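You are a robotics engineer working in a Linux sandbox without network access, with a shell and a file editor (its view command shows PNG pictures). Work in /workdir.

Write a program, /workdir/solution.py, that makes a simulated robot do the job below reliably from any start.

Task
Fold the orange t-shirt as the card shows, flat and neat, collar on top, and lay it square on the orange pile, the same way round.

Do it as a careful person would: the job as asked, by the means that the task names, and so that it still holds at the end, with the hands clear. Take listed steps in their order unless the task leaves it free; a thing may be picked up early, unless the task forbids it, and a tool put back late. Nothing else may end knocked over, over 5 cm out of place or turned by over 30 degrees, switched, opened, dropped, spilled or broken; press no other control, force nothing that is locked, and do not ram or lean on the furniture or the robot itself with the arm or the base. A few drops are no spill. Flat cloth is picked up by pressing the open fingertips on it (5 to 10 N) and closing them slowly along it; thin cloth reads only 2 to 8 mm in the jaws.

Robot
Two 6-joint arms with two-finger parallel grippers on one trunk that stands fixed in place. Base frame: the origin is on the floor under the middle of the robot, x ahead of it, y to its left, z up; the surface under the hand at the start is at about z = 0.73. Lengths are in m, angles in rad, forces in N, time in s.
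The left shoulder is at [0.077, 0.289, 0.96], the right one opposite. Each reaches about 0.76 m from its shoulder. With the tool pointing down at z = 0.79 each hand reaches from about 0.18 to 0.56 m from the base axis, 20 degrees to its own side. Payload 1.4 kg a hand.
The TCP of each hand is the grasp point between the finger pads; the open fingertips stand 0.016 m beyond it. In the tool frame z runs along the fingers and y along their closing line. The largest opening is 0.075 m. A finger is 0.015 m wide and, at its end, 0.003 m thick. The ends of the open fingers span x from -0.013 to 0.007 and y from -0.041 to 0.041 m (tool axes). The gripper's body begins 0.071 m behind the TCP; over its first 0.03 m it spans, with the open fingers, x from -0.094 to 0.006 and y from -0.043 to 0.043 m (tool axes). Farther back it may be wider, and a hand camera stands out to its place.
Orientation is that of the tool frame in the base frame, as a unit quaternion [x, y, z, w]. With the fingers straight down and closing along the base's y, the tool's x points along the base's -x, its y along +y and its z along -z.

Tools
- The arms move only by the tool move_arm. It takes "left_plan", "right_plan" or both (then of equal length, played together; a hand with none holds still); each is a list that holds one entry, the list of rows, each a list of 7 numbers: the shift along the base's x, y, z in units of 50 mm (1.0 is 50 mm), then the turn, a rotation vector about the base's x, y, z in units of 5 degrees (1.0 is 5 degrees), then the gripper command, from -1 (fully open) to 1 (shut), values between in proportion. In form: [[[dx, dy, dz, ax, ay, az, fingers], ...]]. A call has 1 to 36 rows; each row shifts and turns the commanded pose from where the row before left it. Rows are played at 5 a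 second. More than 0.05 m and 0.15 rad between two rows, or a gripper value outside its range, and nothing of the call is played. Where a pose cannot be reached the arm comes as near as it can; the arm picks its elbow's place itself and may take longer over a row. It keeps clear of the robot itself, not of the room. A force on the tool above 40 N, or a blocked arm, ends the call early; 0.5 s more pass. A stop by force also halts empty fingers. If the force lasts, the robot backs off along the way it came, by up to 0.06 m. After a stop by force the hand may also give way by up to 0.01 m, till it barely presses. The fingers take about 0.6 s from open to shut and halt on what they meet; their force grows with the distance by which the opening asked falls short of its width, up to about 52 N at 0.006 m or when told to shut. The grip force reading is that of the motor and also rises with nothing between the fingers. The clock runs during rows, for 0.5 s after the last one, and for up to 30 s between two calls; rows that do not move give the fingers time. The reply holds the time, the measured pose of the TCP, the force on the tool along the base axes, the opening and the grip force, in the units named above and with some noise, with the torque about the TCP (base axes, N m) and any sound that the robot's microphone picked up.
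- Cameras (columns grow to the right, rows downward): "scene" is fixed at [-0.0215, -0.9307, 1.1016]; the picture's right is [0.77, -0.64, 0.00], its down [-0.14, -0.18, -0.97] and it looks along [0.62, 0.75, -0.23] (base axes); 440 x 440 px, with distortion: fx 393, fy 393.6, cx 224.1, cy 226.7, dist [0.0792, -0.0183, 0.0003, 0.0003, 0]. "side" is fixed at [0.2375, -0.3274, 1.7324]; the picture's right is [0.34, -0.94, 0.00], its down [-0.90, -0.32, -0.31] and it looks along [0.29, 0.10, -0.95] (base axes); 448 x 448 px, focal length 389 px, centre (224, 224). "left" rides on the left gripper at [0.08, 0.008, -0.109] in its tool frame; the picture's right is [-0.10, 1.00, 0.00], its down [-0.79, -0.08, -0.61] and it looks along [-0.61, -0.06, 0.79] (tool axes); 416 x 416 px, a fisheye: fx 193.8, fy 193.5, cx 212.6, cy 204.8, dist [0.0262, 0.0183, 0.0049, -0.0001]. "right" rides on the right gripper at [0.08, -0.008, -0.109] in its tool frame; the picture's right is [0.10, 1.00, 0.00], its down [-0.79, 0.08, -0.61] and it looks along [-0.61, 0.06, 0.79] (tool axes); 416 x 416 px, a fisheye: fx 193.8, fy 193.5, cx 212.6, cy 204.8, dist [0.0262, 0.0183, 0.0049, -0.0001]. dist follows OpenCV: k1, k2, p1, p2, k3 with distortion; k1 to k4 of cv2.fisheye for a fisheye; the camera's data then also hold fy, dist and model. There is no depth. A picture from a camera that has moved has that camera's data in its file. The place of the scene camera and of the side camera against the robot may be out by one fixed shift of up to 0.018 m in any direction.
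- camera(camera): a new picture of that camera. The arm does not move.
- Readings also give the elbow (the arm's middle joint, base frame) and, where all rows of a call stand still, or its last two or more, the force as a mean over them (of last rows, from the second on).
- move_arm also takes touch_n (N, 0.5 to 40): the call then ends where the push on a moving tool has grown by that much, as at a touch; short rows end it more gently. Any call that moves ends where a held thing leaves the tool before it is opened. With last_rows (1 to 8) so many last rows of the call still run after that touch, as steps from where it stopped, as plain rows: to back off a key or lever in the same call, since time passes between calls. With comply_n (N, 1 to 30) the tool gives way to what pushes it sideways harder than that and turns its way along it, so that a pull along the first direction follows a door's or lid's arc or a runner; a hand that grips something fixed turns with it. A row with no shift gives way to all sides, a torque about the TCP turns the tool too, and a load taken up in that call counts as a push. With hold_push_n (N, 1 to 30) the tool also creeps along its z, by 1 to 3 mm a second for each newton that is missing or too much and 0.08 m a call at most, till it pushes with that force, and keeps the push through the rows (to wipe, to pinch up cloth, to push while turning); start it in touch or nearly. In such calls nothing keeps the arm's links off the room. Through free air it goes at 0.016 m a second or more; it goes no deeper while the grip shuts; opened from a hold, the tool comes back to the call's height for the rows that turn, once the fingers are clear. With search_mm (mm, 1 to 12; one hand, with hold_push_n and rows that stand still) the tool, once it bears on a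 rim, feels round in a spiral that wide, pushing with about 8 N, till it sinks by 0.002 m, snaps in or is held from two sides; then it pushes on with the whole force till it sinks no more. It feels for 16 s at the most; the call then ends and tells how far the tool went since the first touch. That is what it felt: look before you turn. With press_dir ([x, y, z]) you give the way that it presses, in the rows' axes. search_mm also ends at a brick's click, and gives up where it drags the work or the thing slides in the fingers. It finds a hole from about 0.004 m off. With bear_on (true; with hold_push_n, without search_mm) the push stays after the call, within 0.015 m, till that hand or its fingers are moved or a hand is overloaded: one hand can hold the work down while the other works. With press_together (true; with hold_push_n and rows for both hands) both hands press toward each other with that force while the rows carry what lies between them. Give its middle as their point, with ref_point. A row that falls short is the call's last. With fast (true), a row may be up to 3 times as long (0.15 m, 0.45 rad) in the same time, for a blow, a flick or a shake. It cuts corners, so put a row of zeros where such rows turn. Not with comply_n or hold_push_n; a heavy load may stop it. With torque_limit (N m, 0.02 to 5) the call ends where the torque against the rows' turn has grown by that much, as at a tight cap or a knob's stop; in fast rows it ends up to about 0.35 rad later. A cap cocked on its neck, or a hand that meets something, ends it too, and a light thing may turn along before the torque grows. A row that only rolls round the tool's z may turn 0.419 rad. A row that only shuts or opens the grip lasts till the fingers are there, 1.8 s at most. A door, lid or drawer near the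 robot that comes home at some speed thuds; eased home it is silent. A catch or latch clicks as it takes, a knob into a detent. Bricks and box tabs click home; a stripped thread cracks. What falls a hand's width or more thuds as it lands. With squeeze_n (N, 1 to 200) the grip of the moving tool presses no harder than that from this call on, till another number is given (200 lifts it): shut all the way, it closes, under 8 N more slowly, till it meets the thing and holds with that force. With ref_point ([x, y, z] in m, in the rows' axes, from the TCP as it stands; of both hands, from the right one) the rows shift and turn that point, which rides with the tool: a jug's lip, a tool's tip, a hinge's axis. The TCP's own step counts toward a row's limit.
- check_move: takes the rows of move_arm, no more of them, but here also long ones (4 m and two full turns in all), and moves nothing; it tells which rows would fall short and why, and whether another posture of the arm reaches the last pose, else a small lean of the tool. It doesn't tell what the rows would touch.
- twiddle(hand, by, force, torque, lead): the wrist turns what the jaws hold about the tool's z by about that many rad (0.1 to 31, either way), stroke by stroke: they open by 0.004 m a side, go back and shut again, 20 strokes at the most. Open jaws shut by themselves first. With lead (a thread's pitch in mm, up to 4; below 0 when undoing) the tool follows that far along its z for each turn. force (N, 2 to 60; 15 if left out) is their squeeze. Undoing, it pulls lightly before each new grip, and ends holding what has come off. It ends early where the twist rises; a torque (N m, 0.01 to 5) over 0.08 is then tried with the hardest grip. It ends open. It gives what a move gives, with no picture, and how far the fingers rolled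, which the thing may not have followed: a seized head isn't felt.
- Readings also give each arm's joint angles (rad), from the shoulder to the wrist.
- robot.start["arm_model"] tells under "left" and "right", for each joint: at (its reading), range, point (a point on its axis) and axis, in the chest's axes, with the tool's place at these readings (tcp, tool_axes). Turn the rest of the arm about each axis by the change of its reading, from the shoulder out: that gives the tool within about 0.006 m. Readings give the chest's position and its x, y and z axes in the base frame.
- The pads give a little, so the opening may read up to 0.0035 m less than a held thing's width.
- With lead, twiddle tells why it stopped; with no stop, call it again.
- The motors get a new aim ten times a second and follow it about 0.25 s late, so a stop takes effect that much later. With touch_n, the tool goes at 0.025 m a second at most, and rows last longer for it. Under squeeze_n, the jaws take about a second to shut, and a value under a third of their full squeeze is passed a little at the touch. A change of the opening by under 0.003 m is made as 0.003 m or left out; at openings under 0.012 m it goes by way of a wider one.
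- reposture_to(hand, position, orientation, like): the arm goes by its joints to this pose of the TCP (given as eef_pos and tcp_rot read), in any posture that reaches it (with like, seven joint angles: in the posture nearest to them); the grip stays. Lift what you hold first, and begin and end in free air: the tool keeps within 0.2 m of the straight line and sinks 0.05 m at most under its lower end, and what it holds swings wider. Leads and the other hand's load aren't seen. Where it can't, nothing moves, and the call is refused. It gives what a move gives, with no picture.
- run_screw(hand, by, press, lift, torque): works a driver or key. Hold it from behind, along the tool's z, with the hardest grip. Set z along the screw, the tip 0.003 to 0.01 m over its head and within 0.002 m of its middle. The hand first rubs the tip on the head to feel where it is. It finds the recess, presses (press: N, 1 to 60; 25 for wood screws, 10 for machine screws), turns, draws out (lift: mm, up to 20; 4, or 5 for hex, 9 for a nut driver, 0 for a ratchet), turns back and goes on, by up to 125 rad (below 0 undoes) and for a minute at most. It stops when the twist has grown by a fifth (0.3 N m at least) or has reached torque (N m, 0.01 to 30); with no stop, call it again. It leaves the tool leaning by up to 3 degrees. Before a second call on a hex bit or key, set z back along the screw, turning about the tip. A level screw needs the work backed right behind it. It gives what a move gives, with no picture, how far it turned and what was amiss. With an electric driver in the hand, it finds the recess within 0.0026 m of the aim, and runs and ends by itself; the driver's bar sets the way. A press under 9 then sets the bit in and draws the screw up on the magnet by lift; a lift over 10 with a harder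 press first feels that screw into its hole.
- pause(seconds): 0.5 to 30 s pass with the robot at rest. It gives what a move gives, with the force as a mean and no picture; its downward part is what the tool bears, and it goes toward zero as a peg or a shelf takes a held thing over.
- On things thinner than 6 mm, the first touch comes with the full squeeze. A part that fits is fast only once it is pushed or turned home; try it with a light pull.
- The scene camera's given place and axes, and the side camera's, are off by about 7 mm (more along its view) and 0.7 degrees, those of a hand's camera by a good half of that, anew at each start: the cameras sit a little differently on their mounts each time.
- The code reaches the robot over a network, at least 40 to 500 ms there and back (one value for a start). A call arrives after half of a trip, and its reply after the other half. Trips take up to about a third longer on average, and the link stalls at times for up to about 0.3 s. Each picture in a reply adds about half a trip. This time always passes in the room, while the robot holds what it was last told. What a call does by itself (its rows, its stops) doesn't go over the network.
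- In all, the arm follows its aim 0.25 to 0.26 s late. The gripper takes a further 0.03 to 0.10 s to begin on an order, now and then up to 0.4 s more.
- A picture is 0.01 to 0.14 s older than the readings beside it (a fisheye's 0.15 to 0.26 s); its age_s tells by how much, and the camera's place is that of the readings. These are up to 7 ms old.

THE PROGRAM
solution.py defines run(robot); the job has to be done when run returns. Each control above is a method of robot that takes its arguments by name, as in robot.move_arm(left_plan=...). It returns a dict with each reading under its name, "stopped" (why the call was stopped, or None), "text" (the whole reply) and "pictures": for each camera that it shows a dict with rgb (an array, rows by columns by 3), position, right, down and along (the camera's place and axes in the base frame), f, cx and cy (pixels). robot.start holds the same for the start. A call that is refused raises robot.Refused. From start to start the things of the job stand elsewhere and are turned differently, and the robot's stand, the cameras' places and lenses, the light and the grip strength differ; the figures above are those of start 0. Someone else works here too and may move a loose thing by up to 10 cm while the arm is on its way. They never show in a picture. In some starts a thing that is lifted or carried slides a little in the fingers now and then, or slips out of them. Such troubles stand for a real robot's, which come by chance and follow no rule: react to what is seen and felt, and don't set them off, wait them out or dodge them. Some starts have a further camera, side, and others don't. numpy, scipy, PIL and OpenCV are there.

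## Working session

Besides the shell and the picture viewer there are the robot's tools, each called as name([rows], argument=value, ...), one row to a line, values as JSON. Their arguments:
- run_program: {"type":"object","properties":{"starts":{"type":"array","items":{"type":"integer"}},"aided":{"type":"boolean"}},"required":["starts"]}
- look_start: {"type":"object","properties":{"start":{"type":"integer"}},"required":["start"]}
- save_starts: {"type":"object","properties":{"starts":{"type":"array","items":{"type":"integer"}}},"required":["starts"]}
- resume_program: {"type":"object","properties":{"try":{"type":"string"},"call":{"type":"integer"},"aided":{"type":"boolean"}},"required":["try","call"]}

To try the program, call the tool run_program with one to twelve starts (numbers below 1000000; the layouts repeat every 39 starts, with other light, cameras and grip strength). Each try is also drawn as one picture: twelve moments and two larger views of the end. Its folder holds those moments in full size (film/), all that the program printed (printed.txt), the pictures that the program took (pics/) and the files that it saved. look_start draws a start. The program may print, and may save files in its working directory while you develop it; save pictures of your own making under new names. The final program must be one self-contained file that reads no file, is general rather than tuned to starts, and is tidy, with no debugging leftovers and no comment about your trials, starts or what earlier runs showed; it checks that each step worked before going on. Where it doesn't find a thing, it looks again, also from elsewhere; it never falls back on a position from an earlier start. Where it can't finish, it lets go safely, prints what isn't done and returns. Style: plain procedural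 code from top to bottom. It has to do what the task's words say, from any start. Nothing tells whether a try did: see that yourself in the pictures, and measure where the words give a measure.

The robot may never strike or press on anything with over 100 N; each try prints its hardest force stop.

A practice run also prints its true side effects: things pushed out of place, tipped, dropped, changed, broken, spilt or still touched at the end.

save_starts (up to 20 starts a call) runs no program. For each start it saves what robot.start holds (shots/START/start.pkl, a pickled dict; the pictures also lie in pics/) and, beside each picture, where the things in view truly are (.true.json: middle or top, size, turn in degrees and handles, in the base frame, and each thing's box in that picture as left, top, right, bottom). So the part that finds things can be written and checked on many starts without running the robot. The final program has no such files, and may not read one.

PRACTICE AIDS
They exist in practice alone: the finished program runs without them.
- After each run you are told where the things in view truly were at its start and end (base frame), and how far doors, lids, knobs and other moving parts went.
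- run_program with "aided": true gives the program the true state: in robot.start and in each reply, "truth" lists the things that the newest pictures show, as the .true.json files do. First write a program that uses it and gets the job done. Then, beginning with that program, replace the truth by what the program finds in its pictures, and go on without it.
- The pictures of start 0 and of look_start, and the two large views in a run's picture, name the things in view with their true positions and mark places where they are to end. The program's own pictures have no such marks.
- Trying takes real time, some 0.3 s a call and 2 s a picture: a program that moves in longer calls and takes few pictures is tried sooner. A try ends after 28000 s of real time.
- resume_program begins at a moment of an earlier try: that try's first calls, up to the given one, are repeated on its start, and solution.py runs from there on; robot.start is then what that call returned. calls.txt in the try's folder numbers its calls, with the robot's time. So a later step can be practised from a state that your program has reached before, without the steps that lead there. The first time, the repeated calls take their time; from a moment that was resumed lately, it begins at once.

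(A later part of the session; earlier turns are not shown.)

```bash
cd /workdir && cat src/c_job.py
```

```text
# ---------------------------------------------------------------- the steps
# A step takes the shirt's frame, its rim in that frame and the number of tries so far, and returns where it should lie.

def turn_sideways(frame, rim, tries):
    """Slide the flat shirt a quarter turn, so that its hem lies at the left hand and its collar at the right."""
    y = placed(frame, MIDDLE)[1]
    stops = [(0.47, y + 0.085, -0.47), (0.475, y + 0.09, -1.1), (0.475, min(y + 0.095, 0.18), -1.64)]
    spots = {'left': ((0.11, 0.14), tool(0)), 'right': ((0.39, -0.15), tool(90))}
    return slide(frame, MIDDLE, stops, spots, FLAT_RIM)


def turn_face_down(frame, rim, tries):
    """Lift the shirt by the line of its first side fold and lay it away from the robot: face down, that side in."""
    v = -HALF_WIDTH - 0.008
    ends = {'left': crossing(edge(rim, (0, -0.16), (0, 0), 0.02), [(0, v), (1, v)])[0] + 0.012,
            'right': crossing(edge(rim, (0.486, -0.078), (0.451, -0.169), 0.02), [(0, v), (1, v)])[0] - 0.014}
    pinch({hand: (point(frame, ends[hand] + 0.004 * tries * s, v, FLAT_RIM), facing(hand))
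           for hand, s in SIDE.items()}, 0.04 + 0.004 * tries)
    (x, y), half = grip_span()

    def carry(*ways):
        return {hand: [((x, y + s * (half + 0.003), z), tool(-90 * s, tilt), 0, 0) for x, z, tilt in ways]
                for hand, s in SIDE.items()}

    move(carry((x, 0.79, 0), (x, 0.93, 8), (0.3, 1.05, 25), (0.255, 1.085, 30),
               *[(0.247 + 0.002 * k, 1.1 + 0.008 * k, 32) for k in range(6)]), speed=0.18, rest=5)
    check_hold()
    move(carry((0.305, 1.112, 30), (0.375, 1.067, 26), (0.45, 1.005, 22), (0.51, 0.945, 19), (0.555, 0.895, 19),
               (0.593, 0.86, 23), (0.623, 0.82, 27), (0.647, 0.787, 31), (0.666, 0.761, 35), (0.675, 0.75, 36)),
         speed=0.7)
    move({hand: [(S.goal[hand][0] + z * UP, None, 0.03, 0) for z in (0.0005, 0.001, 0.0015, 0.002, 0.07)]
          for hand in HANDS}, speed=0.18)
    return frame_at((0.69 - HALF_WIDTH, y - 0.013), -np.pi / 2, MIDDLE)


def fold_second_side(frame, rim, tries):
    """Take the near side by its hem corner and its sleeve's tip, and fold it in to leave the card's width."""
    far = edge(rim, (0.04, HALF_WIDTH), (0.42, HALF_WIDTH))
    corner = crossing(edge(rim, (0.02, -0.182), (0.26, -0.182), 0.04), edge(rim, (0, -0.16), (0, 0.08)))
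    neck = edge(rim, (NECK, -0.03), (NECK, 0.03), 0.025)[:, 0].mean()
    cuff = rim[near((0.37, -0.27), 0.07)(rim)]
    if len(cuff) < 3:
        raise Again('the sleeve was not found')
    out = cuff @ [0.236, -0.972]
    tip = cuff[out > out.max() - 0.003].mean(0)
    opening, onward = 0.034 + 0.004 * tries, direction(frame, 0, 1)
    places = {'left': corner + [0.013, 0], 'right': tip + [-0.005, 0.002]}
    hold = {hand: facing(hand, 0, np.degrees(frame[2]) + 90) for hand in HANDS}
    pinch({hand: (point(frame, u, v + opening / 2 + 0.003 * tries, FLAT_RIM), hold[hand])
           for hand, (u, v) in places.items()}, opening)
    ways = {}
    curl = np.clip([neck - 0.101, -0.279] - tip, [-0.015, -0.008], [0.015, 0.008])
    for hand, spread, tilt, top in (('left', 0, 25, 0.747), ('right', curl, 37, 0.753)):
        held = local_to(frame, where(hand)[0][:2])
        u, v = held + spread
        fold = beside(far, held[0]) - 2 * HALF_WIDTH - 0.002
        radius = fold - v - opening / 2
        arc = ((-0.6, -0.004, 0.42, 0.742, 0), (0, 0.004, 0.92, 0.74, 0.2), (0.55, -0.002, 0.5, 0.75, 0.6),
               (1, -0.014, 0, top + 0.006, 1), (1, -0.012, 0, top, 1))
        ways[hand] = [(point(frame, held[0], held[1] + 0.004, 0.754), None, 0, 0)]
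        ways[hand] += [(point(frame, u, fold + a * radius + b, z + k * radius), tilted(hold[hand], t * tilt, onward))
                       for a, b, k, z, t in arc]
    move(ways, speed=0.14, rest=1)
    check_hold()
    let_go(onward, 0.05, 0.045, unhook='right')
    return frame


def strip_sides(rim):
    """The two long edges of the shirt with its sides in, which have to be about the card's width apart."""
    left, right = (edge(rim, (0.02, s * HALF_WIDTH), (0.44, s * HALF_WIDTH)) for s in (1, -1))
    if abs((left - right)[:, 1].mean() - 2 * HALF_WIDTH) > 0.035:
        raise Again('the sides are not folded in to the right width')
    return left, right


def turn_collar_away(frame, rim, tries):
    """Slide the shirt a quarter turn back, so that its hem lies near the robot."""
    strip_sides(rim)
    if np.sum((np.abs(rim[:, 1]) > HALF_WIDTH + 0.04) & (np.abs(rim[:, 0] - 0.33) < 0.1)) > 5:
        raise Again('a sleeve sticks out')
    y = placed(frame, MIDDLE)[1]
    lane = np.clip(y - 0.105, -0.02, 0.06)
    stops = [(0.49, (y + lane) / 2 + 0.01, -np.pi / 4), (0.485, lane, 0.12)]
    spots = {'left': ((0.07, 0), tool(-90)), 'right': ((0.42, -0.06), tool(0))}
    return slide(frame, MIDDLE, stops, spots, TWO_LAYERS, 20)


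def far_hold(tip):
    """The most upright orientation in which the left hand reaches a place over the pile with the packet."""
    options = sorted((lean + yaw / 2, lean, yaw) for lean in range(42, 81, 3) for yaw in (10, 20, 30))
    return max((facing('left', lean, np.degrees(S.pile[2]) + yaw) for _, lean, yaw in options),
               key=lambda R: min(room('left', tip, R), 0.02))


def left_reaches(u, v, z):
    tip = point(S.pile, u, v, z)
    return room('left', tip, far_hold(tip)) > 0.003


def look_at_pile():
    return look_right([(S.pile[:2] + [0.06, 0], 0), (S.pile[:2] + [0, -0.06], -90)])


def draw_pile_nearer(shirt):
    """Where the left hand cannot reach the pile's far left corner, draw that corner a little toward it."""
    corner = 0.07, GRIP + 0.006
    home = S.pile = find_pile(look_at_pile(), shirt, 0.2)
    for _ in range(3):
        spare = PILE_SHIFT - np.linalg.norm(S.pile[:2] - home[:2])
        if left_reaches(*corner, LAY_HEIGHT) or spare < 0.005 or abs(S.pile[2] - home[2]) > PILE_TURN:
            return
        start = placed(S.pile, corner)
        end = start + min(0.028, spare + 0.004) * unit(S.base['left'][:2] - start)
        move({'right': [raised('right', 0.87), (at_height(start, 0.87), tool(-45), 0)]})
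        slide(S.pile, corner, [(*end, S.pile[2])], {'right': (corner, tool(-45))}, PILE_TOP)
        S.pile = find_pile(look_at_pile(), shirt, 0.2)


def left_grip():
    """How far from the packet's middle line the left hand has to hold it to reach the pile's far end."""
    return next((v for v in np.arange(GRIP, 0.086, 0.002) if left_reaches(HALF_LENGTH - PLEAT, v, LAY_HEIGHT)), 0.086)


def fold_hem_up(frame, rim, tries):
    """Take the hem by its corners and lay it, in a taut arc, on the shoulders."""
    left, right = strip_sides(rim)
    hem = edge(rim, (0, -0.08), (0, 0.08))
    corners = {'left': crossing(left, hem), 'right': crossing(right, hem)}
    fold = edge(rim, (NECK, -0.03), (NECK, 0.03), 0.02)[:, 0].mean() - FOLD_TO_NECK
    slant = np.clip((corners['left'][0] - corners['right'][0]) / 2, -0.002, 0.007)
    opening, onward = 0.032 + 0.005 * tries, direction(frame, 1, 0)
    hold = {hand: facing(hand, 33, np.degrees(frame[2])) for hand in HANDS}
    pinch({hand: (point(frame, *corners[hand] + [opening / 2 - 0.002 + 0.003 * tries, -0.012 * s], TWO_LAYERS),
                  hold[hand]) for hand, s in SIDE.items()}, opening, 6)
    held = {hand: local_to(frame, where(hand)[0][:2]) for hand in HANDS}
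    half = min((corners['left'][1] - corners['right'][1]) / 2 - 0.007, grip_span()[1] + 0.008)
    start, middle = (held['left'][1] + held['right'][1]) / 2, (left[1, 1] + right[1, 1]) / 2
    end = start + middle - (corners['left'][1] + corners['right'][1]) / 2 - (left_grip() - GRIP) / 2
    arc = ((-0.93, -0.015, 0.12, 0.745, 0), (-0.5, -0.005, 0.55, 0.74, 0), (-0.05, 0, 1, 0.731, 3),
           (0.1, 0, 1, 0.731, 6), (0.55, 0, 0.55, 0.745, 22), (1, -0.01, 0, 0.773, 45))
    ways = {}
    for hand, s in SIDE.items():
        crease = fold + s * slant
        radius = crease - 0.007 - held[hand][0] - opening / 2
        ways[hand] = [(point(frame, crease + a * radius + b, np.interp(a, [-1, 1], [start, end]) + s * half,
                             z + k * radius), tilted(hold[hand], tilt, onward), 0, 0) for a, b, k, z, tilt in arc]
    move(ways, speed=0.17, rest=1)
    check_hold()
    let_go(onward, 0.04, 0.035)
    return np.r_[placed(frame, [fold + HALF_LENGTH, middle]), frame[2] - np.pi]


def packet_length(rim):
    """The packet's length from its shoulders to its fold, which has to be about the card's."""
    shoulders, fold = (edge(rim, (s * HALF_LENGTH, -0.08), (s * HALF_LENGTH, 0.08))[:, 0].mean() for s in (-1, 1))
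    if abs(fold - shoulders - 2 * HALF_LENGTH) > 0.025:
        raise Again('the hem is not folded up to the right length')
    return fold - shoulders


def pickup():
    """The frame, beside the pile, in which both hands can take the packet by its open end."""
    lane = max(S.pile[1] + 0.31, -0.05)
    return np.array([0.415, lane, np.radians(16 + 70 * lane)])


def turn_round(frame, rim, tries):
    """Slide the packet, pressed along a diagonal, toward its pickup frame; a stroke turns it a quarter at the most."""
    packet_length(rim)
    goal, slack = pickup(), 0.11
    way = np.copysign(1, goal[2] - frame[2])
    first = way * ((way * frame[2] + np.pi / 4 + 1.05) % (np.pi / 2) - 1.05)
    stroke = way * min(abs(goal[2] - frame[2]) + slack, 0.9 - way * first)
    stops = [(min(frame[0], 0.44), (frame[1] + goal[1]) / 2, frame[2] + stroke / 10), (*goal[:2], frame[2] + stroke)]
    spots = {hand: (spin2(first - frame[2]) @ [0, 0.0935 * s] + [0.007, 0], facing(hand, 29, np.degrees(first) / 2))
             for hand, s in SIDE.items()}
    slide(frame, (0, 0), stops, spots, 0.74, follow=0.5)
    return np.r_[goal[:2], frame[2] + stroke - way * slack]


def packet_hold(hand, heading, lean=40):
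    """The left hand leans in, for reach. The right one stands more upright, with its camera inboard."""
    return facing(hand, lean, heading) if hand == 'left' else tool(heading - 90, 16, heading + 90)


def take_packet(frame, rim, pleat, least):
    """Pinch hem and shoulders together, and return the grip.

    That is the packet's length, the cloth gathered in the jaws, how much more of it is in the right ones, how far left
    of the packet's middle line the hands' middle is, and half their distance."""
    heading, inward, length = np.degrees(frame[2]), direction(frame, 1, 0), packet_length(rim)
    middle = np.mean([beside(edge(rim, (-0.085, s * HALF_WIDTH), (0.085, s * HALF_WIDTH)), -0.05) for s in (1, -1)])
    across, opening = {'left': middle + left_grip(), 'right': middle - GRIP}, min(pleat + 0.008, WIDEST)
    shoulders = rim[(rim[:, 0] < -0.08) & (np.abs(rim[:, 1:] - list(across.values())).min(1) < 0.008), 0]
    if len(shoulders) < 4:
        raise Again("the packet's open end was not found")
    u = np.median(shoulders) + pleat - opening / 2
    move({'right': [(point(frame, u, across['right'], 0.93), packet_hold('right', heading))]})
    pinch({hand: (point(frame, u, across[hand], 0.737), tilted(packet_hold(hand, heading), 6, inward))
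           for hand in HANDS}, opening, 5, least)
    between, half = grip_span()
    aside = local_to(frame, between)[1] - middle
    return SimpleNamespace(length=length, pleat=pleat, skew=SKEW, aside=aside + 0.002, half=half + 0.002)


def fold_end(length):
    """How far the right hand sees the fold end of the laid packet too far to the right, and too far onward."""
    view, local = take('right')[0], grid(-0.19, 0.02, -0.17, 0, 0.001)
    cloth = sample(view, view.cloth, np.dstack([placed(S.pile, local), np.full(local.shape[:2], PILE_TOP + 0.015)]))
    cloth = cv2.morphologyEx((cloth > 0.5).astype(np.uint8), cv2.MORPH_OPEN, np.ones((3, 3)))
    u, v = local[:, 0, 0], local[0, :, 1]
    side = np.median(v[cloth.argmax(1)][(u > -0.095) & (u < -0.06)])
    fold = np.median(u[cloth.argmax(0)][(v > -0.09) & (v < -0.06)])
    return -PILE[0, 1] - side, fold + length / 2 + 0.002


def way_over_pile(grip):
    """Both hands' poses on the way that lays the hanging packet down, as a function of the share of that way."""
    heading, onward = np.degrees(S.pile[2]), direction(S.pile, 1, 0)
    first = max(LAY_START, (PLATE[0] + 0.007 - S.pile[0] + grip.half * abs(onward[1])) / onward[0])
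    pleat = {s: grip.pleat - s * grip.skew / 2 for s in (1, -1)}
    end = {s: (grip.length / 2 - pleat[s] + 0.005, grip.aside + s * grip.half) for s in (1, -1)}
    shift = next((d for d in np.arange(0, 0.01, 0.002) if left_reaches(end[1][0], end[1][1] + d, LAY_HEIGHT)), 0.01)

    def place(s, t):
        (u, v), hang = end[s], PILE_TOP + grip.length - pleat[s] + 0.013
        z = LAY_HEIGHT + (hang - LAY_HEIGHT) * np.interp(t, [0, 0.27, 0.66, 0.88, 1], [1, 0.82, 0.46, 0.2, 0])
        return np.array([first + t * (u - first), v + t * shift, z])

    last = next((t for t in np.arange(1, 0.6, -0.03) if left_reaches(*place(1, t))), 0.6)
    stretched = far_hold(point(S.pile, *place(1, last)))

    def poses(t, higher=0.0, leftward=0.0):
        left = stretched if t > 0.5 else facing('left', 60, min(heading, 90 * t - 10 - 0.3 * heading))
        right = tilted(packet_hold('right', heading), np.interp(t, [0.66, 1], [0, 8]), onward)
        return {'left': (point(S.pile, *place(1, min(t, last)) + [0, leftward, higher]), left, 0, 0),
                'right': (point(S.pile, *place(-1, t) + [0, leftward, higher]), right, 0, 0)}

    return poses


def lift_packet(heading, grip):
    """Raise the pinched end till the packet hangs, and carry it to above the start of the way over the pile."""
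    def carried(at, u, z, lean=40):
        return {hand: (point(at, u, s * grip.half, z), packet_hold(hand, np.degrees(at[2]), lean), 0, 0)
                for hand, s in SIDE.items()}

    way = way_over_pile(grip)
    x, y, z = np.mean([pose[0] for pose in way(0, 0.035).values()], 0)
    start = np.r_[grip_span()[0], heading]
    midway = (start + [x, y, S.pile[2]]) / 2
    move(paths(carried(start, 0.01, 0.8), carried(start, 0.035, 0.88), carried(start, 0.06, 0.95),
               carried(start, 0.05, z, 45), carried(midway, 0.03, z, 50), way(0, 0.035, 0.03), way(0, 0.032, 0.008)),
         speed=0.13)


def lay_packet(grip):
    """Lay the hanging packet down and let go; where its fold end misses the pile's, lift it and lay it anew first."""
    for attempts_left in (2, 1, 0):
        way = way_over_pile(grip)
        move(paths(way(0, 0.03)), speed=0.08, rest=6)
        settle(HANDS, 0.004, 1)
        check_hold()
        move(paths(*map(way, (0, 0.27, 0.66, 0.88, 1))), speed=0.12, rest=3)
        rightward, onward = fold_end(grip.length)
        if (rightward < 0.009 and abs(onward) < 0.011) or not attempts_left or not holding():
            break
        move(paths(*map(way, (0.88, 0.66, 0.27, 0)), way(0, 0.03)), speed=0.12)
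        grip.pleat += 0.7 * np.clip(onward - rightward / 2, -0.03, 0.03)
        grip.skew = np.clip(grip.skew + 0.6 * rightward, -0.02, 0.02)
    let_go(direction(S.pile, 1, 0), 0.05, grip.pleat - 0.01)


def turn_over_onto_pile(frame, rim, tries):
    """Lift the packet by its open end till it hangs, and lay it on the pile from the near edge on, collar up."""
    for _ in range(3):
        if np.any(np.abs(frame - pickup()) > [0.025, 0.025, 0.11]):
            frame, rim = find(PACKET, turn_round(frame, rim, tries), PACKET_RIM)
    move({'left': [((0.36, 0.25, 0.95), facing('left', 25, np.degrees(frame[2])))]})
    S.pile = find_pile(look_at_pile(), frame[:2], 0.17)
    grip = take_packet(frame, rim, PLEAT + 0.008 * tries, BOTH_HALVES - 0.0008 * tries)
    lift_packet(frame[2], grip)
    lay_packet(grip)
    move({'left': [(where('left')[0] + [0, 0.1, 0.06], facing('left', 55)), ((0.36, 0.2, 0.97), facing('left', 25))]})
    return S.pile


def stroke_collar():
    """Stroke the top toward the collar with the right hand's open fingers, so that the pinched end lies flat."""
    heading, ways = np.degrees(S.pile[2]), [raised('right', 0.86)]
    for v in (-0.048, 0.048):
        ways += [(point(S.pile, u, v, PILE_TOP + z), tool(heading, 20, heading), 0.048, 0)
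                 for u, z in ((-0.01, 0.07), (0, 0.032), (0.05, 0.028), (0.13, 0.025), (0.135, 0.07))]
    move({'right': ways}, speed=0.12)


def pat_flat():
    """Pat three rows across the packet with the right hand's open fingers."""
    for u in (-0.077, -0.01, 0.06):
        ways = [raised('right', 0.86)]
        for v in (0.08, 0.04, 0, -0.04, -0.08):
            ways += [(point(S.pile, u, v, PILE_TOP + z), tool(np.degrees(S.pile[2]) - 90), 0.045, 0)
                     for z in (0.06, 0.02, 0.007, 0.006, 0.02, 0.06)]
        move({'right': ways}, speed=0.15)


def overhang():
    """How far the cloth on the pile is seen to stand out beyond the pile's outline."""
    local = grid(-0.22, 0.22, -0.22, 0.22, 0.004)
    cloth, seen = plan_view(look_at_pile(), placed(S.pile, local), PILE_TOP + 0.005)
    out = outline_distance(PILE, local.reshape(-1, 2)).reshape(seen.shape)
    mask = cv2.morphologyEx((seen & (cloth > 0.5) | (out < 0)).astype(np.uint8), cv2.MORPH_OPEN, np.ones((3, 3)))
    labels = cv2.connectedComponents(mask)[1]
    return out[labels == labels[out < -0.05][0]].max()


# ---------------------------------------------------------------- the job

def do(step, outline, guess, z):
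    """Find the shirt in the shape that the last step should have left, and do the next, up to three times."""
    for tries in range(3):
        guess, rim = find(outline, guess, z)
        try:
            return step(guess, rim, tries)
        except Again as trouble:
            reason = str(trouble)
    raise Failed(reason)


def give_up():
    """Lower what the hands hold, open them and lift them clear."""
    for hand in HANDS:
        S.goal[hand] = (*where(hand), S.opening[hand], 0.0)
    try:
        if any(S.opening[hand] == 0 and width(hand) > HELD for hand in HANDS):
            move({hand: [(np.clip(where(hand)[0], [0.3, -1, 0], [1, 1, 0.83]),)] for hand in HANDS}, speed=0.12)
        move({hand: [(None, None, WIDEST), (None,), (None,), raised(hand, 0.92)] for hand in HANDS}, speed=0.12)
    except (Failed, S.robot.Refused) as trouble:
        print('The hands could not be lifted clear:', trouble)


def run(robot):
    begin(robot)
    todo = ['face down', 'sides in', 'hem up', 'turned over onto the pile', 'flat and square on the pile']
    try:
        frame, views = survey()
        S.pile = find_pile(views, placed(frame, MIDDLE), 0.27)
        frame = do(turn_sideways, OUTLINE, frame, FLAT_RIM)
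        frame = do(turn_face_down, OUTLINE, frame, FLAT_RIM)
        todo.remove('face down')

        frame = do(fold_second_side, ONE_SIDE_IN, frame, FLAT_RIM)
        frame = do(turn_collar_away, STRIP, frame, STRIP_RIM)
        todo.remove('sides in')

        draw_pile_nearer(placed(frame, MIDDLE))
        frame = do(fold_hem_up, STRIP, frame, STRIP_RIM)
        frame = do(turn_round, PACKET, frame, PACKET_RIM)
        todo.remove('hem up')

        frame = do(turn_round, PACKET, frame, PACKET_RIM)
        do(turn_over_onto_pile, PACKET, frame, PACKET_RIM)
        todo.remove('turned over onto the pile')

        stroke_collar()
        pat_flat()
        if overhang() > 0.027:
            raise Failed("the shirt stands out beyond the pile's edges")
    except (Failed, robot.Refused) as trouble:
        give_up()
        print('Stopped, because %s. Not done: %s.' % (trouble, ', '.join(todo)))
```

run_program(starts=[393,413,411,400,419,395,420,397,404,407,415,391])

```text
start 393: the program ran to its end; ended at 314 s after 157 calls; force stops 0; side effects: none; picture: runs/035_start393/film.png
truly, at the start (base frame, m): orange t-shirt middle [0.484, 0.1, 0.732], its own corners (two of the hem, then the upper outer ends) [[0.224, 0.282, 0.732], [0.224, -0.082, 0.733], [0.611, -0.175, 0.733], [0.611, 0.374, 0.733]], the middle of its top edge [0.708, 0.1, 0.732], 100% lying open; folded orange t-shirt middle [0.372, -0.257, 0.761], turned -95.0 degrees; folded orange t-shirt middle [0.369, -0.258, 0.74], turned -98.0 degrees
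truly, at the end (base frame, m): orange t-shirt middle [0.365, -0.261, 0.782], its own corners (two of the hem, then the upper outer ends) [[0.479, -0.228, 0.781], [0.473, -0.286, 0.78], [0.401, -0.203, 0.785], [0.396, -0.31, 0.782]], the middle of its top edge [0.483, -0.258, 0.782], 27% lying open; folded orange t-shirt middle [0.374, -0.257, 0.761], turned -96.0 degrees; folded orange t-shirt middle [0.371, -0.259, 0.74], turned -99.0 degrees; folding card middle [0.757, -0.318, 0.863], turned -89.0 degrees

start 413: the program ran to its end; ended at 431 s after 185 calls; force stops 0; side effects: none; picture: runs/035_start413/film.png
truly, at the start (base frame, m): orange t-shirt middle [0.484, -0.1, 0.732], its own corners (two of the hem, then the upper outer ends) [[0.224, 0.082, 0.732], [0.224, -0.282, 0.733], [0.611, -0.375, 0.733], [0.611, 0.174, 0.733]], the middle of its top edge [0.708, -0.1, 0.732], 100% lying open; folded orange t-shirt middle [0.367, -0.486, 0.761], turned -98.0 degrees; folded orange t-shirt middle [0.364, -0.489, 0.74], turned -100.0 degrees
truly, at the end (base frame, m): orange t-shirt middle [0.357, -0.456, 0.782], its own corners (two of the hem, then the upper outer ends) [[0.457, -0.411, 0.781], [0.465, -0.472, 0.777], [0.385, -0.394, 0.785], [0.401, -0.509, 0.781]], the middle of its top edge [0.475, -0.424, 0.774], 26% lying open; folded orange t-shirt middle [0.363, -0.458, 0.761], turned -82.0 degrees; folded orange t-shirt middle [0.364, -0.45, 0.74], turned -85.0 degrees; small brown beer bottle middle [0.43, 0.453, 0.8], turned -10.0 degrees; small green beer bottle middle [0.517, 0.453, 0.8], turned 60.0 degrees; small brown beer bottle middle [0.43, 0.539, 0.8], turned -50.0 degrees; caddy floor middle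 [0.31, 0.535, 0.759], turned -90.0 degrees; small green beer bottle middle [0.517, 0.539, 0.8], turned 20.0 degrees; folding card middle [0.768, -0.531, 0.863], turned -93.0 degrees

start 411: the program ran to its end; ended at 331 s after 175 calls; force stops 0; side effects: none; picture: runs/035_start411/film.png
truly, at the start (base frame, m): orange t-shirt middle [0.484, -0.1, 0.732], its own corners (two of the hem, then the upper outer ends) [[0.224, 0.082, 0.732], [0.224, -0.282, 0.733], [0.611, -0.375, 0.733], [0.611, 0.174, 0.733]], the middle of its top edge [0.708, -0.1, 0.732], 100% lying open; folded orange t-shirt middle [0.358, -0.487, 0.761], turned -88.0 degrees; folded orange t-shirt middle [0.356, -0.483, 0.74], turned -90.0 degrees
truly, at the end (base frame, m): orange t-shirt middle [0.349, -0.455, 0.781], its own corners (two of the hem, then the upper outer ends) [[0.458, -0.399, 0.781], [0.46, -0.48, 0.778], [0.368, -0.391, 0.785], [0.382, -0.497, 0.78]], the middle of its top edge [0.462, -0.426, 0.782], 27% lying open; folded orange t-shirt middle [0.355, -0.461, 0.761], turned -76.0 degrees; folded orange t-shirt middle [0.355, -0.455, 0.74], turned -81.0 degrees; small brown beer bottle middle [0.43, 0.453, 0.8], turned -10.0 degrees; small green beer bottle middle [0.517, 0.453, 0.8], turned 60.0 degrees; small brown beer bottle middle [0.43, 0.539, 0.8], turned -50.0 degrees; small green beer bottle middle [0.517, 0.539, 0.8], turned 20.0 degrees; folding card middle [0.769, -0.51, 0.863], turned -90.0 degrees

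start 400: the program ran to its end; ended at 331 s after 176 calls; force stops 0; side effects: none; picture: runs/035_start400/film.png
truly, at the start (base frame, m): orange t-shirt middle [0.484, -0.1, 0.732], its own corners (two of the hem, then the upper outer ends) [[0.224, 0.082, 0.732], [0.224, -0.282, 0.733], [0.611, -0.375, 0.733], [0.611, 0.174, 0.733]], the middle of its top edge [0.708, -0.1, 0.732], 100% lying open; folded orange t-shirt middle [0.381, -0.475, 0.761], turned -82.0 degrees; folded orange t-shirt middle [0.381, -0.466, 0.74], turned -85.0 degrees
truly, at the end (base frame, m): orange t-shirt middle [0.376, -0.452, 0.783], its own corners (two of the hem, then the upper outer ends) [[0.468, -0.387, 0.789], [0.485, -0.445, 0.788], [0.386, -0.387, 0.786], [0.426, -0.483, 0.781]], the middle of its top edge [0.485, -0.405, 0.781], 26% lying open; folded orange t-shirt middle [0.377, -0.451, 0.761], turned -72.0 degrees; folded orange t-shirt middle [0.376, -0.442, 0.74], turned -75.0 degrees; small brown beer bottle middle [0.43, 0.453, 0.8], turned -10.0 degrees; small green beer bottle middle [0.517, 0.453, 0.8], turned 60.0 degrees; small brown beer bottle middle [0.43, 0.539, 0.8], turned -50.0 degrees; caddy floor middle [0.31, 0.535, 0.759], turned -90.0 degrees; folding card middle [0.76, -0.518, 0.863], turned -91.0 degrees; small green beer bottle middle [0.517, 0.539, 0.8], turned 20.0 degrees

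start 419: the program ran to its end; ended at 324 s after 158 calls; force stops 0; side effects: none; picture: runs/035_start419/film.png
truly, at the start (base frame, m): orange t-shirt middle [0.434, 0.0, 0.732], its own corners (two of the hem, then the upper outer ends) [[0.174, 0.182, 0.732], [0.174, -0.182, 0.733], [0.561, -0.275, 0.733], [0.561, 0.274, 0.733]], the middle of its top edge [0.658, 0.0, 0.732], 100% lying open; folded orange t-shirt middle [0.312, -0.366, 0.761], turned -98.0 degrees; folded orange t-shirt middle [0.31, -0.369, 0.74], turned -100.0 degrees; small brown beer bottle middle [0.38, 0.553, 0.8], turned -10.0 degrees; small green beer bottle middle [0.467, 0.553, 0.8], turned 60.0 degrees
truly, at the end (base frame, m): orange t-shirt middle [0.301, -0.367, 0.782], its own corners (two of the hem, then the upper outer ends) [[0.407, -0.35, 0.782], [0.385, -0.413, 0.784], [0.339, -0.312, 0.786], [0.328, -0.415, 0.782]], the middle of its top edge [0.425, -0.384, 0.773], 28% lying open; folded orange t-shirt middle [0.312, -0.366, 0.761], turned -98.0 degrees; folded orange t-shirt middle [0.31, -0.369, 0.74], turned -100.0 degrees; small brown beer bottle middle [0.38, 0.553, 0.8], turned -10.0 degrees; small green beer bottle middle [0.467, 0.553, 0.8], turned 60.0 degrees

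start 395: the program ran to its end; ended at 107 s after 69 calls; force stops 0; side effects: derby tee is still touched; picture: runs/035_start395/film.png
truly, at the start (base frame, m): orange t-shirt middle [0.434, 0.05, 0.732], its own corners (two of the hem, then the upper outer ends) [[0.174, 0.232, 0.732], [0.174, -0.132, 0.733], [0.561, -0.225, 0.733], [0.561, 0.324, 0.733]], the middle of its top edge [0.658, 0.05, 0.732], 100% lying open; folded orange t-shirt middle [0.33, -0.358, 0.761], turned -81.0 degrees; folded orange t-shirt middle [0.33, -0.349, 0.74], turned -83.0 degrees
truly, at the end (base frame, m): orange t-shirt middle [0.566, 0.217, 0.76], its own corners (two of the hem, then the upper outer ends) [[0.522, 0.267, 0.967], [0.567, 0.434, 0.732], [0.508, 0.132, 0.735], [0.613, 0.139, 0.751]], the middle of its top edge [0.54, 0.037, 0.732], 36% lying open; folded orange t-shirt middle [0.33, -0.358, 0.761], turned -81.0 degrees; folded orange t-shirt middle [0.33, -0.349, 0.74], turned -83.0 degrees; folding card middle [0.734, -0.38, 0.863], turned -90.0 degrees; small green beer bottle middle [0.467, 0.603, 0.8], turned 60.0 degrees; small brown beer bottle middle [0.38, 0.603, 0.8], turned -10.0 degrees
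Stopped, because the shirt does not lie in the shape that it should have. Not done: sides in, hem up, turned over onto the pile, flat and square on the pile.

start 420: the program ran to its end; ended at 306 s after 152 calls; force stops 0; side effects: none; picture: runs/035_start420/film.png
truly, at the start (base frame, m): orange t-shirt middle [0.434, -0.05, 0.732], its own corners (two of the hem, then the upper outer ends) [[0.174, 0.132, 0.732], [0.174, -0.232, 0.733], [0.561, -0.325, 0.733], [0.561, 0.224, 0.733]], the middle of its top edge [0.658, -0.05, 0.732], 100% lying open; folded orange t-shirt middle [0.302, -0.434, 0.761], turned -91.0 degrees; folded orange t-shirt middle [0.299, -0.433, 0.74], turned -94.0 degrees
truly, at the end (base frame, m): orange t-shirt middle [0.3, -0.435, 0.783], its own corners (two of the hem, then the upper outer ends) [[0.406, -0.416, 0.785], [0.396, -0.46, 0.783], [0.336, -0.381, 0.785], [0.323, -0.484, 0.781]], the middle of its top edge [0.42, -0.448, 0.775], 26% lying open; folded orange t-shirt middle [0.302, -0.434, 0.761], turned -91.0 degrees; folded orange t-shirt middle [0.299, -0.433, 0.74], turned -94.0 degrees; small brown beer bottle middle [0.38, 0.503, 0.8], turned -10.0 degrees; small green beer bottle middle [0.467, 0.503, 0.8], turned 60.0 degrees; small brown beer bottle middle [0.38, 0.589, 0.8], turned -50.0 degrees; small green beer bottle middle [0.467, 0.589, 0.8], turned 20.0 degrees

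start 397: the program ran to its end; ended at 302 s after 155 calls; force stops 0; side effects: none; picture: runs/035_start397/film.png
truly, at the start (base frame, m): orange t-shirt middle [0.434, 0.05, 0.732], its own corners (two of the hem, then the upper outer ends) [[0.174, 0.232, 0.732], [0.174, -0.132, 0.733], [0.561, -0.225, 0.733], [0.561, 0.324, 0.733]], the middle of its top edge [0.658, 0.05, 0.732], 100% lying open; folded orange t-shirt middle [0.369, -0.349, 0.761], turned -91.0 degrees; folded orange t-shirt middle [0.366, -0.347, 0.74], turned -93.0 degrees
truly, at the end (base frame, m): orange t-shirt middle [0.358, -0.35, 0.782], its own corners (two of the hem, then the upper outer ends) [[0.473, -0.303, 0.783], [0.469, -0.374, 0.779], [0.384, -0.291, 0.786], [0.386, -0.401, 0.781]], the middle of its top edge [0.476, -0.342, 0.783], 26% lying open; folded orange t-shirt middle [0.369, -0.349, 0.761], turned -91.0 degrees; folded orange t-shirt middle [0.366, -0.347, 0.74], turned -93.0 degrees; folding card middle [0.726, -0.365, 0.863], turned -92.0 degrees; small brown beer bottle middle [0.38, 0.603, 0.8], turned -10.0 degrees

start 404: the program ran to its end; ended at 351 s after 160 calls; force stops 0; side effects: none; picture: runs/035_start404/film.png
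truly, at the start (base frame, m): orange t-shirt middle [0.434, 0.0, 0.732], its own corners (two of the hem, then the upper outer ends) [[0.174, 0.182, 0.732], [0.174, -0.182, 0.733], [0.561, -0.275, 0.733], [0.561, 0.274, 0.733]], the middle of its top edge [0.658, 0.0, 0.732], 100% lying open; folded orange t-shirt middle [0.33, -0.386, 0.761], turned -75.0 degrees; folded orange t-shirt middle [0.329, -0.377, 0.74], turned -77.0 degrees
truly, at the end (base frame, m): orange t-shirt middle [0.316, -0.389, 0.782], its own corners (two of the hem, then the upper outer ends) [[0.408, -0.326, 0.781], [0.414, -0.385, 0.78], [0.329, -0.332, 0.785], [0.349, -0.424, 0.782]], the middle of its top edge [0.439, -0.358, 0.773], 28% lying open; folded orange t-shirt middle [0.331, -0.386, 0.761], turned -75.0 degrees; folded orange t-shirt middle [0.33, -0.377, 0.74], turned -77.0 degrees; small brown beer bottle middle [0.38, 0.553, 0.8], turned -10.0 degrees; small green beer bottle middle [0.467, 0.553, 0.8], turned 60.0 degrees; folding card middle [0.717, -0.421, 0.863], turned -90.0 degrees

start 407: the program ran to its end; ended at 383 s after 170 calls; force stops 0; side effects: none; picture: runs/035_start407/film.png
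truly, at the start (base frame, m): orange t-shirt middle [0.434, -0.05, 0.732], its own corners (two of the hem, then the upper outer ends) [[0.174, 0.132, 0.732], [0.174, -0.232, 0.733], [0.561, -0.325, 0.733], [0.561, 0.224, 0.733]], the middle of its top edge [0.658, -0.05, 0.732], 100% lying open; folded orange t-shirt middle [0.316, -0.436, 0.761], turned -91.0 degrees; folded orange t-shirt middle [0.313, -0.433, 0.74], turned -93.0 degrees; small brown beer bottle middle [0.38, 0.503, 0.8], turned -10.0 degrees
truly, at the end (base frame, m): orange t-shirt middle [0.306, -0.438, 0.781], its own corners (two of the hem, then the upper outer ends) [[0.413, -0.406, 0.783], [0.399, -0.462, 0.78], [0.346, -0.378, 0.785], [0.346, -0.486, 0.781]], the middle of its top edge [0.436, -0.442, 0.772], 27% lying open; folded orange t-shirt middle [0.316, -0.436, 0.761], turned -91.0 degrees; folded orange t-shirt middle [0.313, -0.433, 0.74], turned -93.0 degrees; small brown beer bottle middle [0.38, 0.503, 0.8], turned -10.0 degrees; small green beer bottle middle [0.467, 0.503, 0.8], turned 60.0 degrees; small brown beer bottle middle [0.38, 0.589, 0.8], turned -50.0 degrees; small green beer bottle middle [0.467, 0.589, 0.8], turned 20.0 degrees; folding card middle [0.724, -0.475, 0.863], turned -88.0 degrees

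start 415: the program ran to its end; ended at 352 s after 178 calls; force stops 0; side effects: none; picture: runs/035_start415/film.png
truly, at the start (base frame, m): orange t-shirt middle [0.434, 0.05, 0.732], its own corners (two of the hem, then the upper outer ends) [[0.174, 0.232, 0.732], [0.174, -0.132, 0.733], [0.561, -0.224, 0.733], [0.561, 0.324, 0.733]], the middle of its top edge [0.658, 0.05, 0.732], 100% lying open; folded orange t-shirt middle [0.316, -0.326, 0.761], turned -88.0 degrees; folded orange t-shirt middle [0.313, -0.321, 0.74], turned -91.0 degrees; small brown beer bottle middle [0.38, 0.603, 0.8], turned -10.0 degrees; small green beer bottle middle [0.467, 0.603, 0.8], turned 60.0 degrees
truly, at the end (base frame, m): orange t-shirt middle [0.302, -0.325, 0.781], its own corners (two of the hem, then the upper outer ends) [[0.401, -0.27, 0.779], [0.385, -0.369, 0.782], [0.343, -0.27, 0.785], [0.327, -0.378, 0.784]], the middle of its top edge [0.431, -0.32, 0.773], 28% lying open; folded orange t-shirt middle [0.316, -0.325, 0.761], turned -88.0 degrees; folded orange t-shirt middle [0.313, -0.321, 0.74], turned -91.0 degrees

start 391: the program ran to its end; ended at 319 s after 157 calls; force stops 0; side effects: none; picture: runs/035_start391/film.png
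truly, at the start (base frame, m): orange t-shirt middle [0.434, -0.05, 0.732], its own corners (two of the hem, then the upper outer ends) [[0.174, 0.132, 0.732], [0.174, -0.232, 0.733], [0.561, -0.325, 0.733], [0.561, 0.224, 0.733]], the middle of its top edge [0.658, -0.05, 0.732], 100% lying open; folded orange t-shirt middle [0.351, -0.454, 0.761], turned -69.0 degrees; folded orange t-shirt middle [0.349, -0.448, 0.74], turned -71.0 degrees; small brown beer bottle middle [0.38, 0.503, 0.8], turned -10.0 degrees; small green beer bottle middle [0.467, 0.503, 0.8], turned 60.0 degrees; folding card middle [0.703, -0.483, 0.863], turned -91.0 degrees
truly, at the end (base frame, m): orange t-shirt middle [0.358, -0.441, 0.782], its own corners (two of the hem, then the upper outer ends) [[0.448, -0.378, 0.789], [0.471, -0.432, 0.779], [0.371, -0.375, 0.79], [0.397, -0.48, 0.78]], the middle of its top edge [0.474, -0.403, 0.775], 26% lying open; folded orange t-shirt middle [0.365, -0.444, 0.761], turned -74.0 degrees; folded orange t-shirt middle [0.36, -0.439, 0.74], turned -75.0 degrees; small brown beer bottle middle [0.38, 0.503, 0.8], turned -10.0 degrees; small green beer bottle middle [0.467, 0.503, 0.8], turned 60.0 degrees; folding card middle [0.703, -0.483, 0.863], turned -91.0 degrees; small brown beer bottle middle [0.38, 0.589, 0.8], turned -50.0 degrees; small green beer bottle middle [0.467, 0.589, 0.8], turned 20.0 degrees
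Stopped, because the shirt stands out beyond the pile's edges. Not done: flat and square on the pile.
```

```bash
cd /workdir && ls runs/035_start395 runs/035_start395/film runs/035_start395/pics | head -80 && tail -22 runs/035_start395/calls.txt | cut -c1-200
```

```text
runs/035_start395:
calls.txt
film
film.png
pics
printed.txt
solution.py

runs/035_start395/film:
00_0s.png
01_12s.png
02_18s.png
03_29s.png
04_42s.png
05_47s.png
06_59s.png
07_65s.png
08_75s.png
09_93s.png
10_99s.png
11_107s.png

runs/035_start395/pics:
000_left.json
000_left.png
000_right.json
000_right.png
000_scene.json
000_scene.png
000_side.json
000_side.png
002_left.json
002_left.png
003_right.json
003_right.png
005_left.json
005_left.png
007_right.json
007_right.png
009_left.json
009_left.png
010_right.json
010_right.png
013_left.json
013_left.png
014_right.json
014_right.png
016_left.json
016_left.png
017_right.json
017_right.png
020_left.json
020_left.png
021_right.json
021_right.png
023_left.json
023_left.png
024_right.json
024_right.png
027_left.json
027_left.png
028_right.json
028_right.png
030_left.json
030_left.png
031_right.json
031_right.png
034_left.json
034_left.png
035_right.json
035_right.png
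044_left.json
044_left.png
045_right.json
045_right.png
047_left.json
047_left.png
048_right.json
048_right.png
061_left.json
48 72.4 s move_arm
49 72.6 s camera
50 72.8 s camera
51 75.5 s move_arm
52 75.6 s camera
53 75.9 s camera
54 77.7 s move_arm
55 79.4 s move_arm
56 87.1 s move_arm
57 89.0 s move_arm
58 93.3 s move_arm
59 96.5 s move_arm
60 99.4 s move_arm
61 99.6 s camera
62 99.8 s camera
63 101.9 s move_arm
64 102.1 s camera
65 102.3 s camera
66 105.0 s move_arm
67 105.1 s camera
68 105.4 s camera
69 107.0 s move_arm
```

View /workdir/runs/035_start395/film.png

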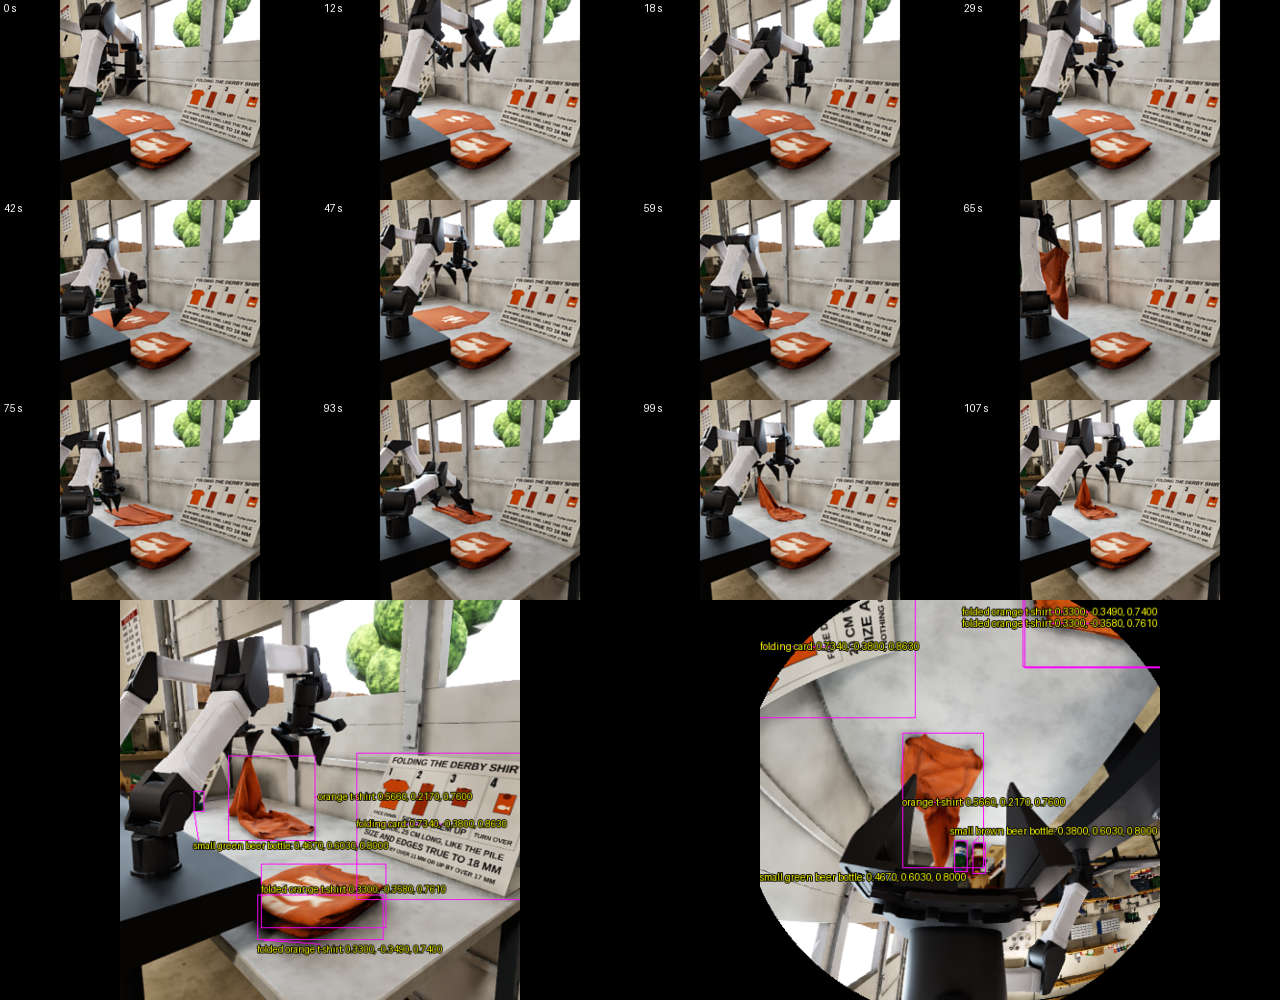

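```bash
cd /workdir && cat dev/off.py && python3 dev/replay.py 035 393:0.374,-0.257,-96 413:0.363,-0.458,-82 411:0.355,-0.461,-76 400:0.377,-0.451,-72 419:0.312,-0.366,-98 420:0.302,-0.434,-91 397:0.369,-0.349,-91 404:0.331,-0.386,-75 407:0.316,-0.436,-91 415:0.316,-0.325,-88 391:0.365,-0.444,-74
```

```text
"""offline access to the solution's functions"""
import sys,os,glob,pickle,json,types,numpy as np,cv2
np.set_printoptions(precision=4,suppress=True,linewidth=220)
sys.path.insert(0,'/workdir/dev')
def loadsrc(files=None):
    m=types.ModuleType('sol');m.trace=lambda *a:None
    for f in files or sorted(glob.glob('/workdir/src/*.py')): exec(compile(open(f).read(),f,'exec'),m.__dict__)
    m.trace=lambda *a:None
    return m
def start(i): return pickle.load(open(f'/workdir/shots/{i}/start.pkl','rb'))
def fake(s): return types.SimpleNamespace(start=s)
def pics(run):
    import cam
    out=[]
    for f in sorted(glob.glob(run+'/pics/*.png')):
        n,c=os.path.basename(f)[:-4].split('_');p=cam.load(f);p['position']=np.array(p['position']);out.append((int(n),c,p))
    return out
393 pics 59 calibration miss max 0.0012
413 pics 65 calibration miss max 0.0008
397 pics 59 calibration miss max 0.0009
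404 pics 60 calibration miss max 0.0010
391 pics 59 calibration miss max 0.0011
411 pics 63 calibration miss max 0.0009
400 pics 63 calibration miss max 0.0008
419 pics 60 calibration miss max 0.0013
420 pics 59 calibration miss max 0.0010
407 pics 65 calibration miss max 0.0011
415 pics 66 calibration miss max 0.0009
```

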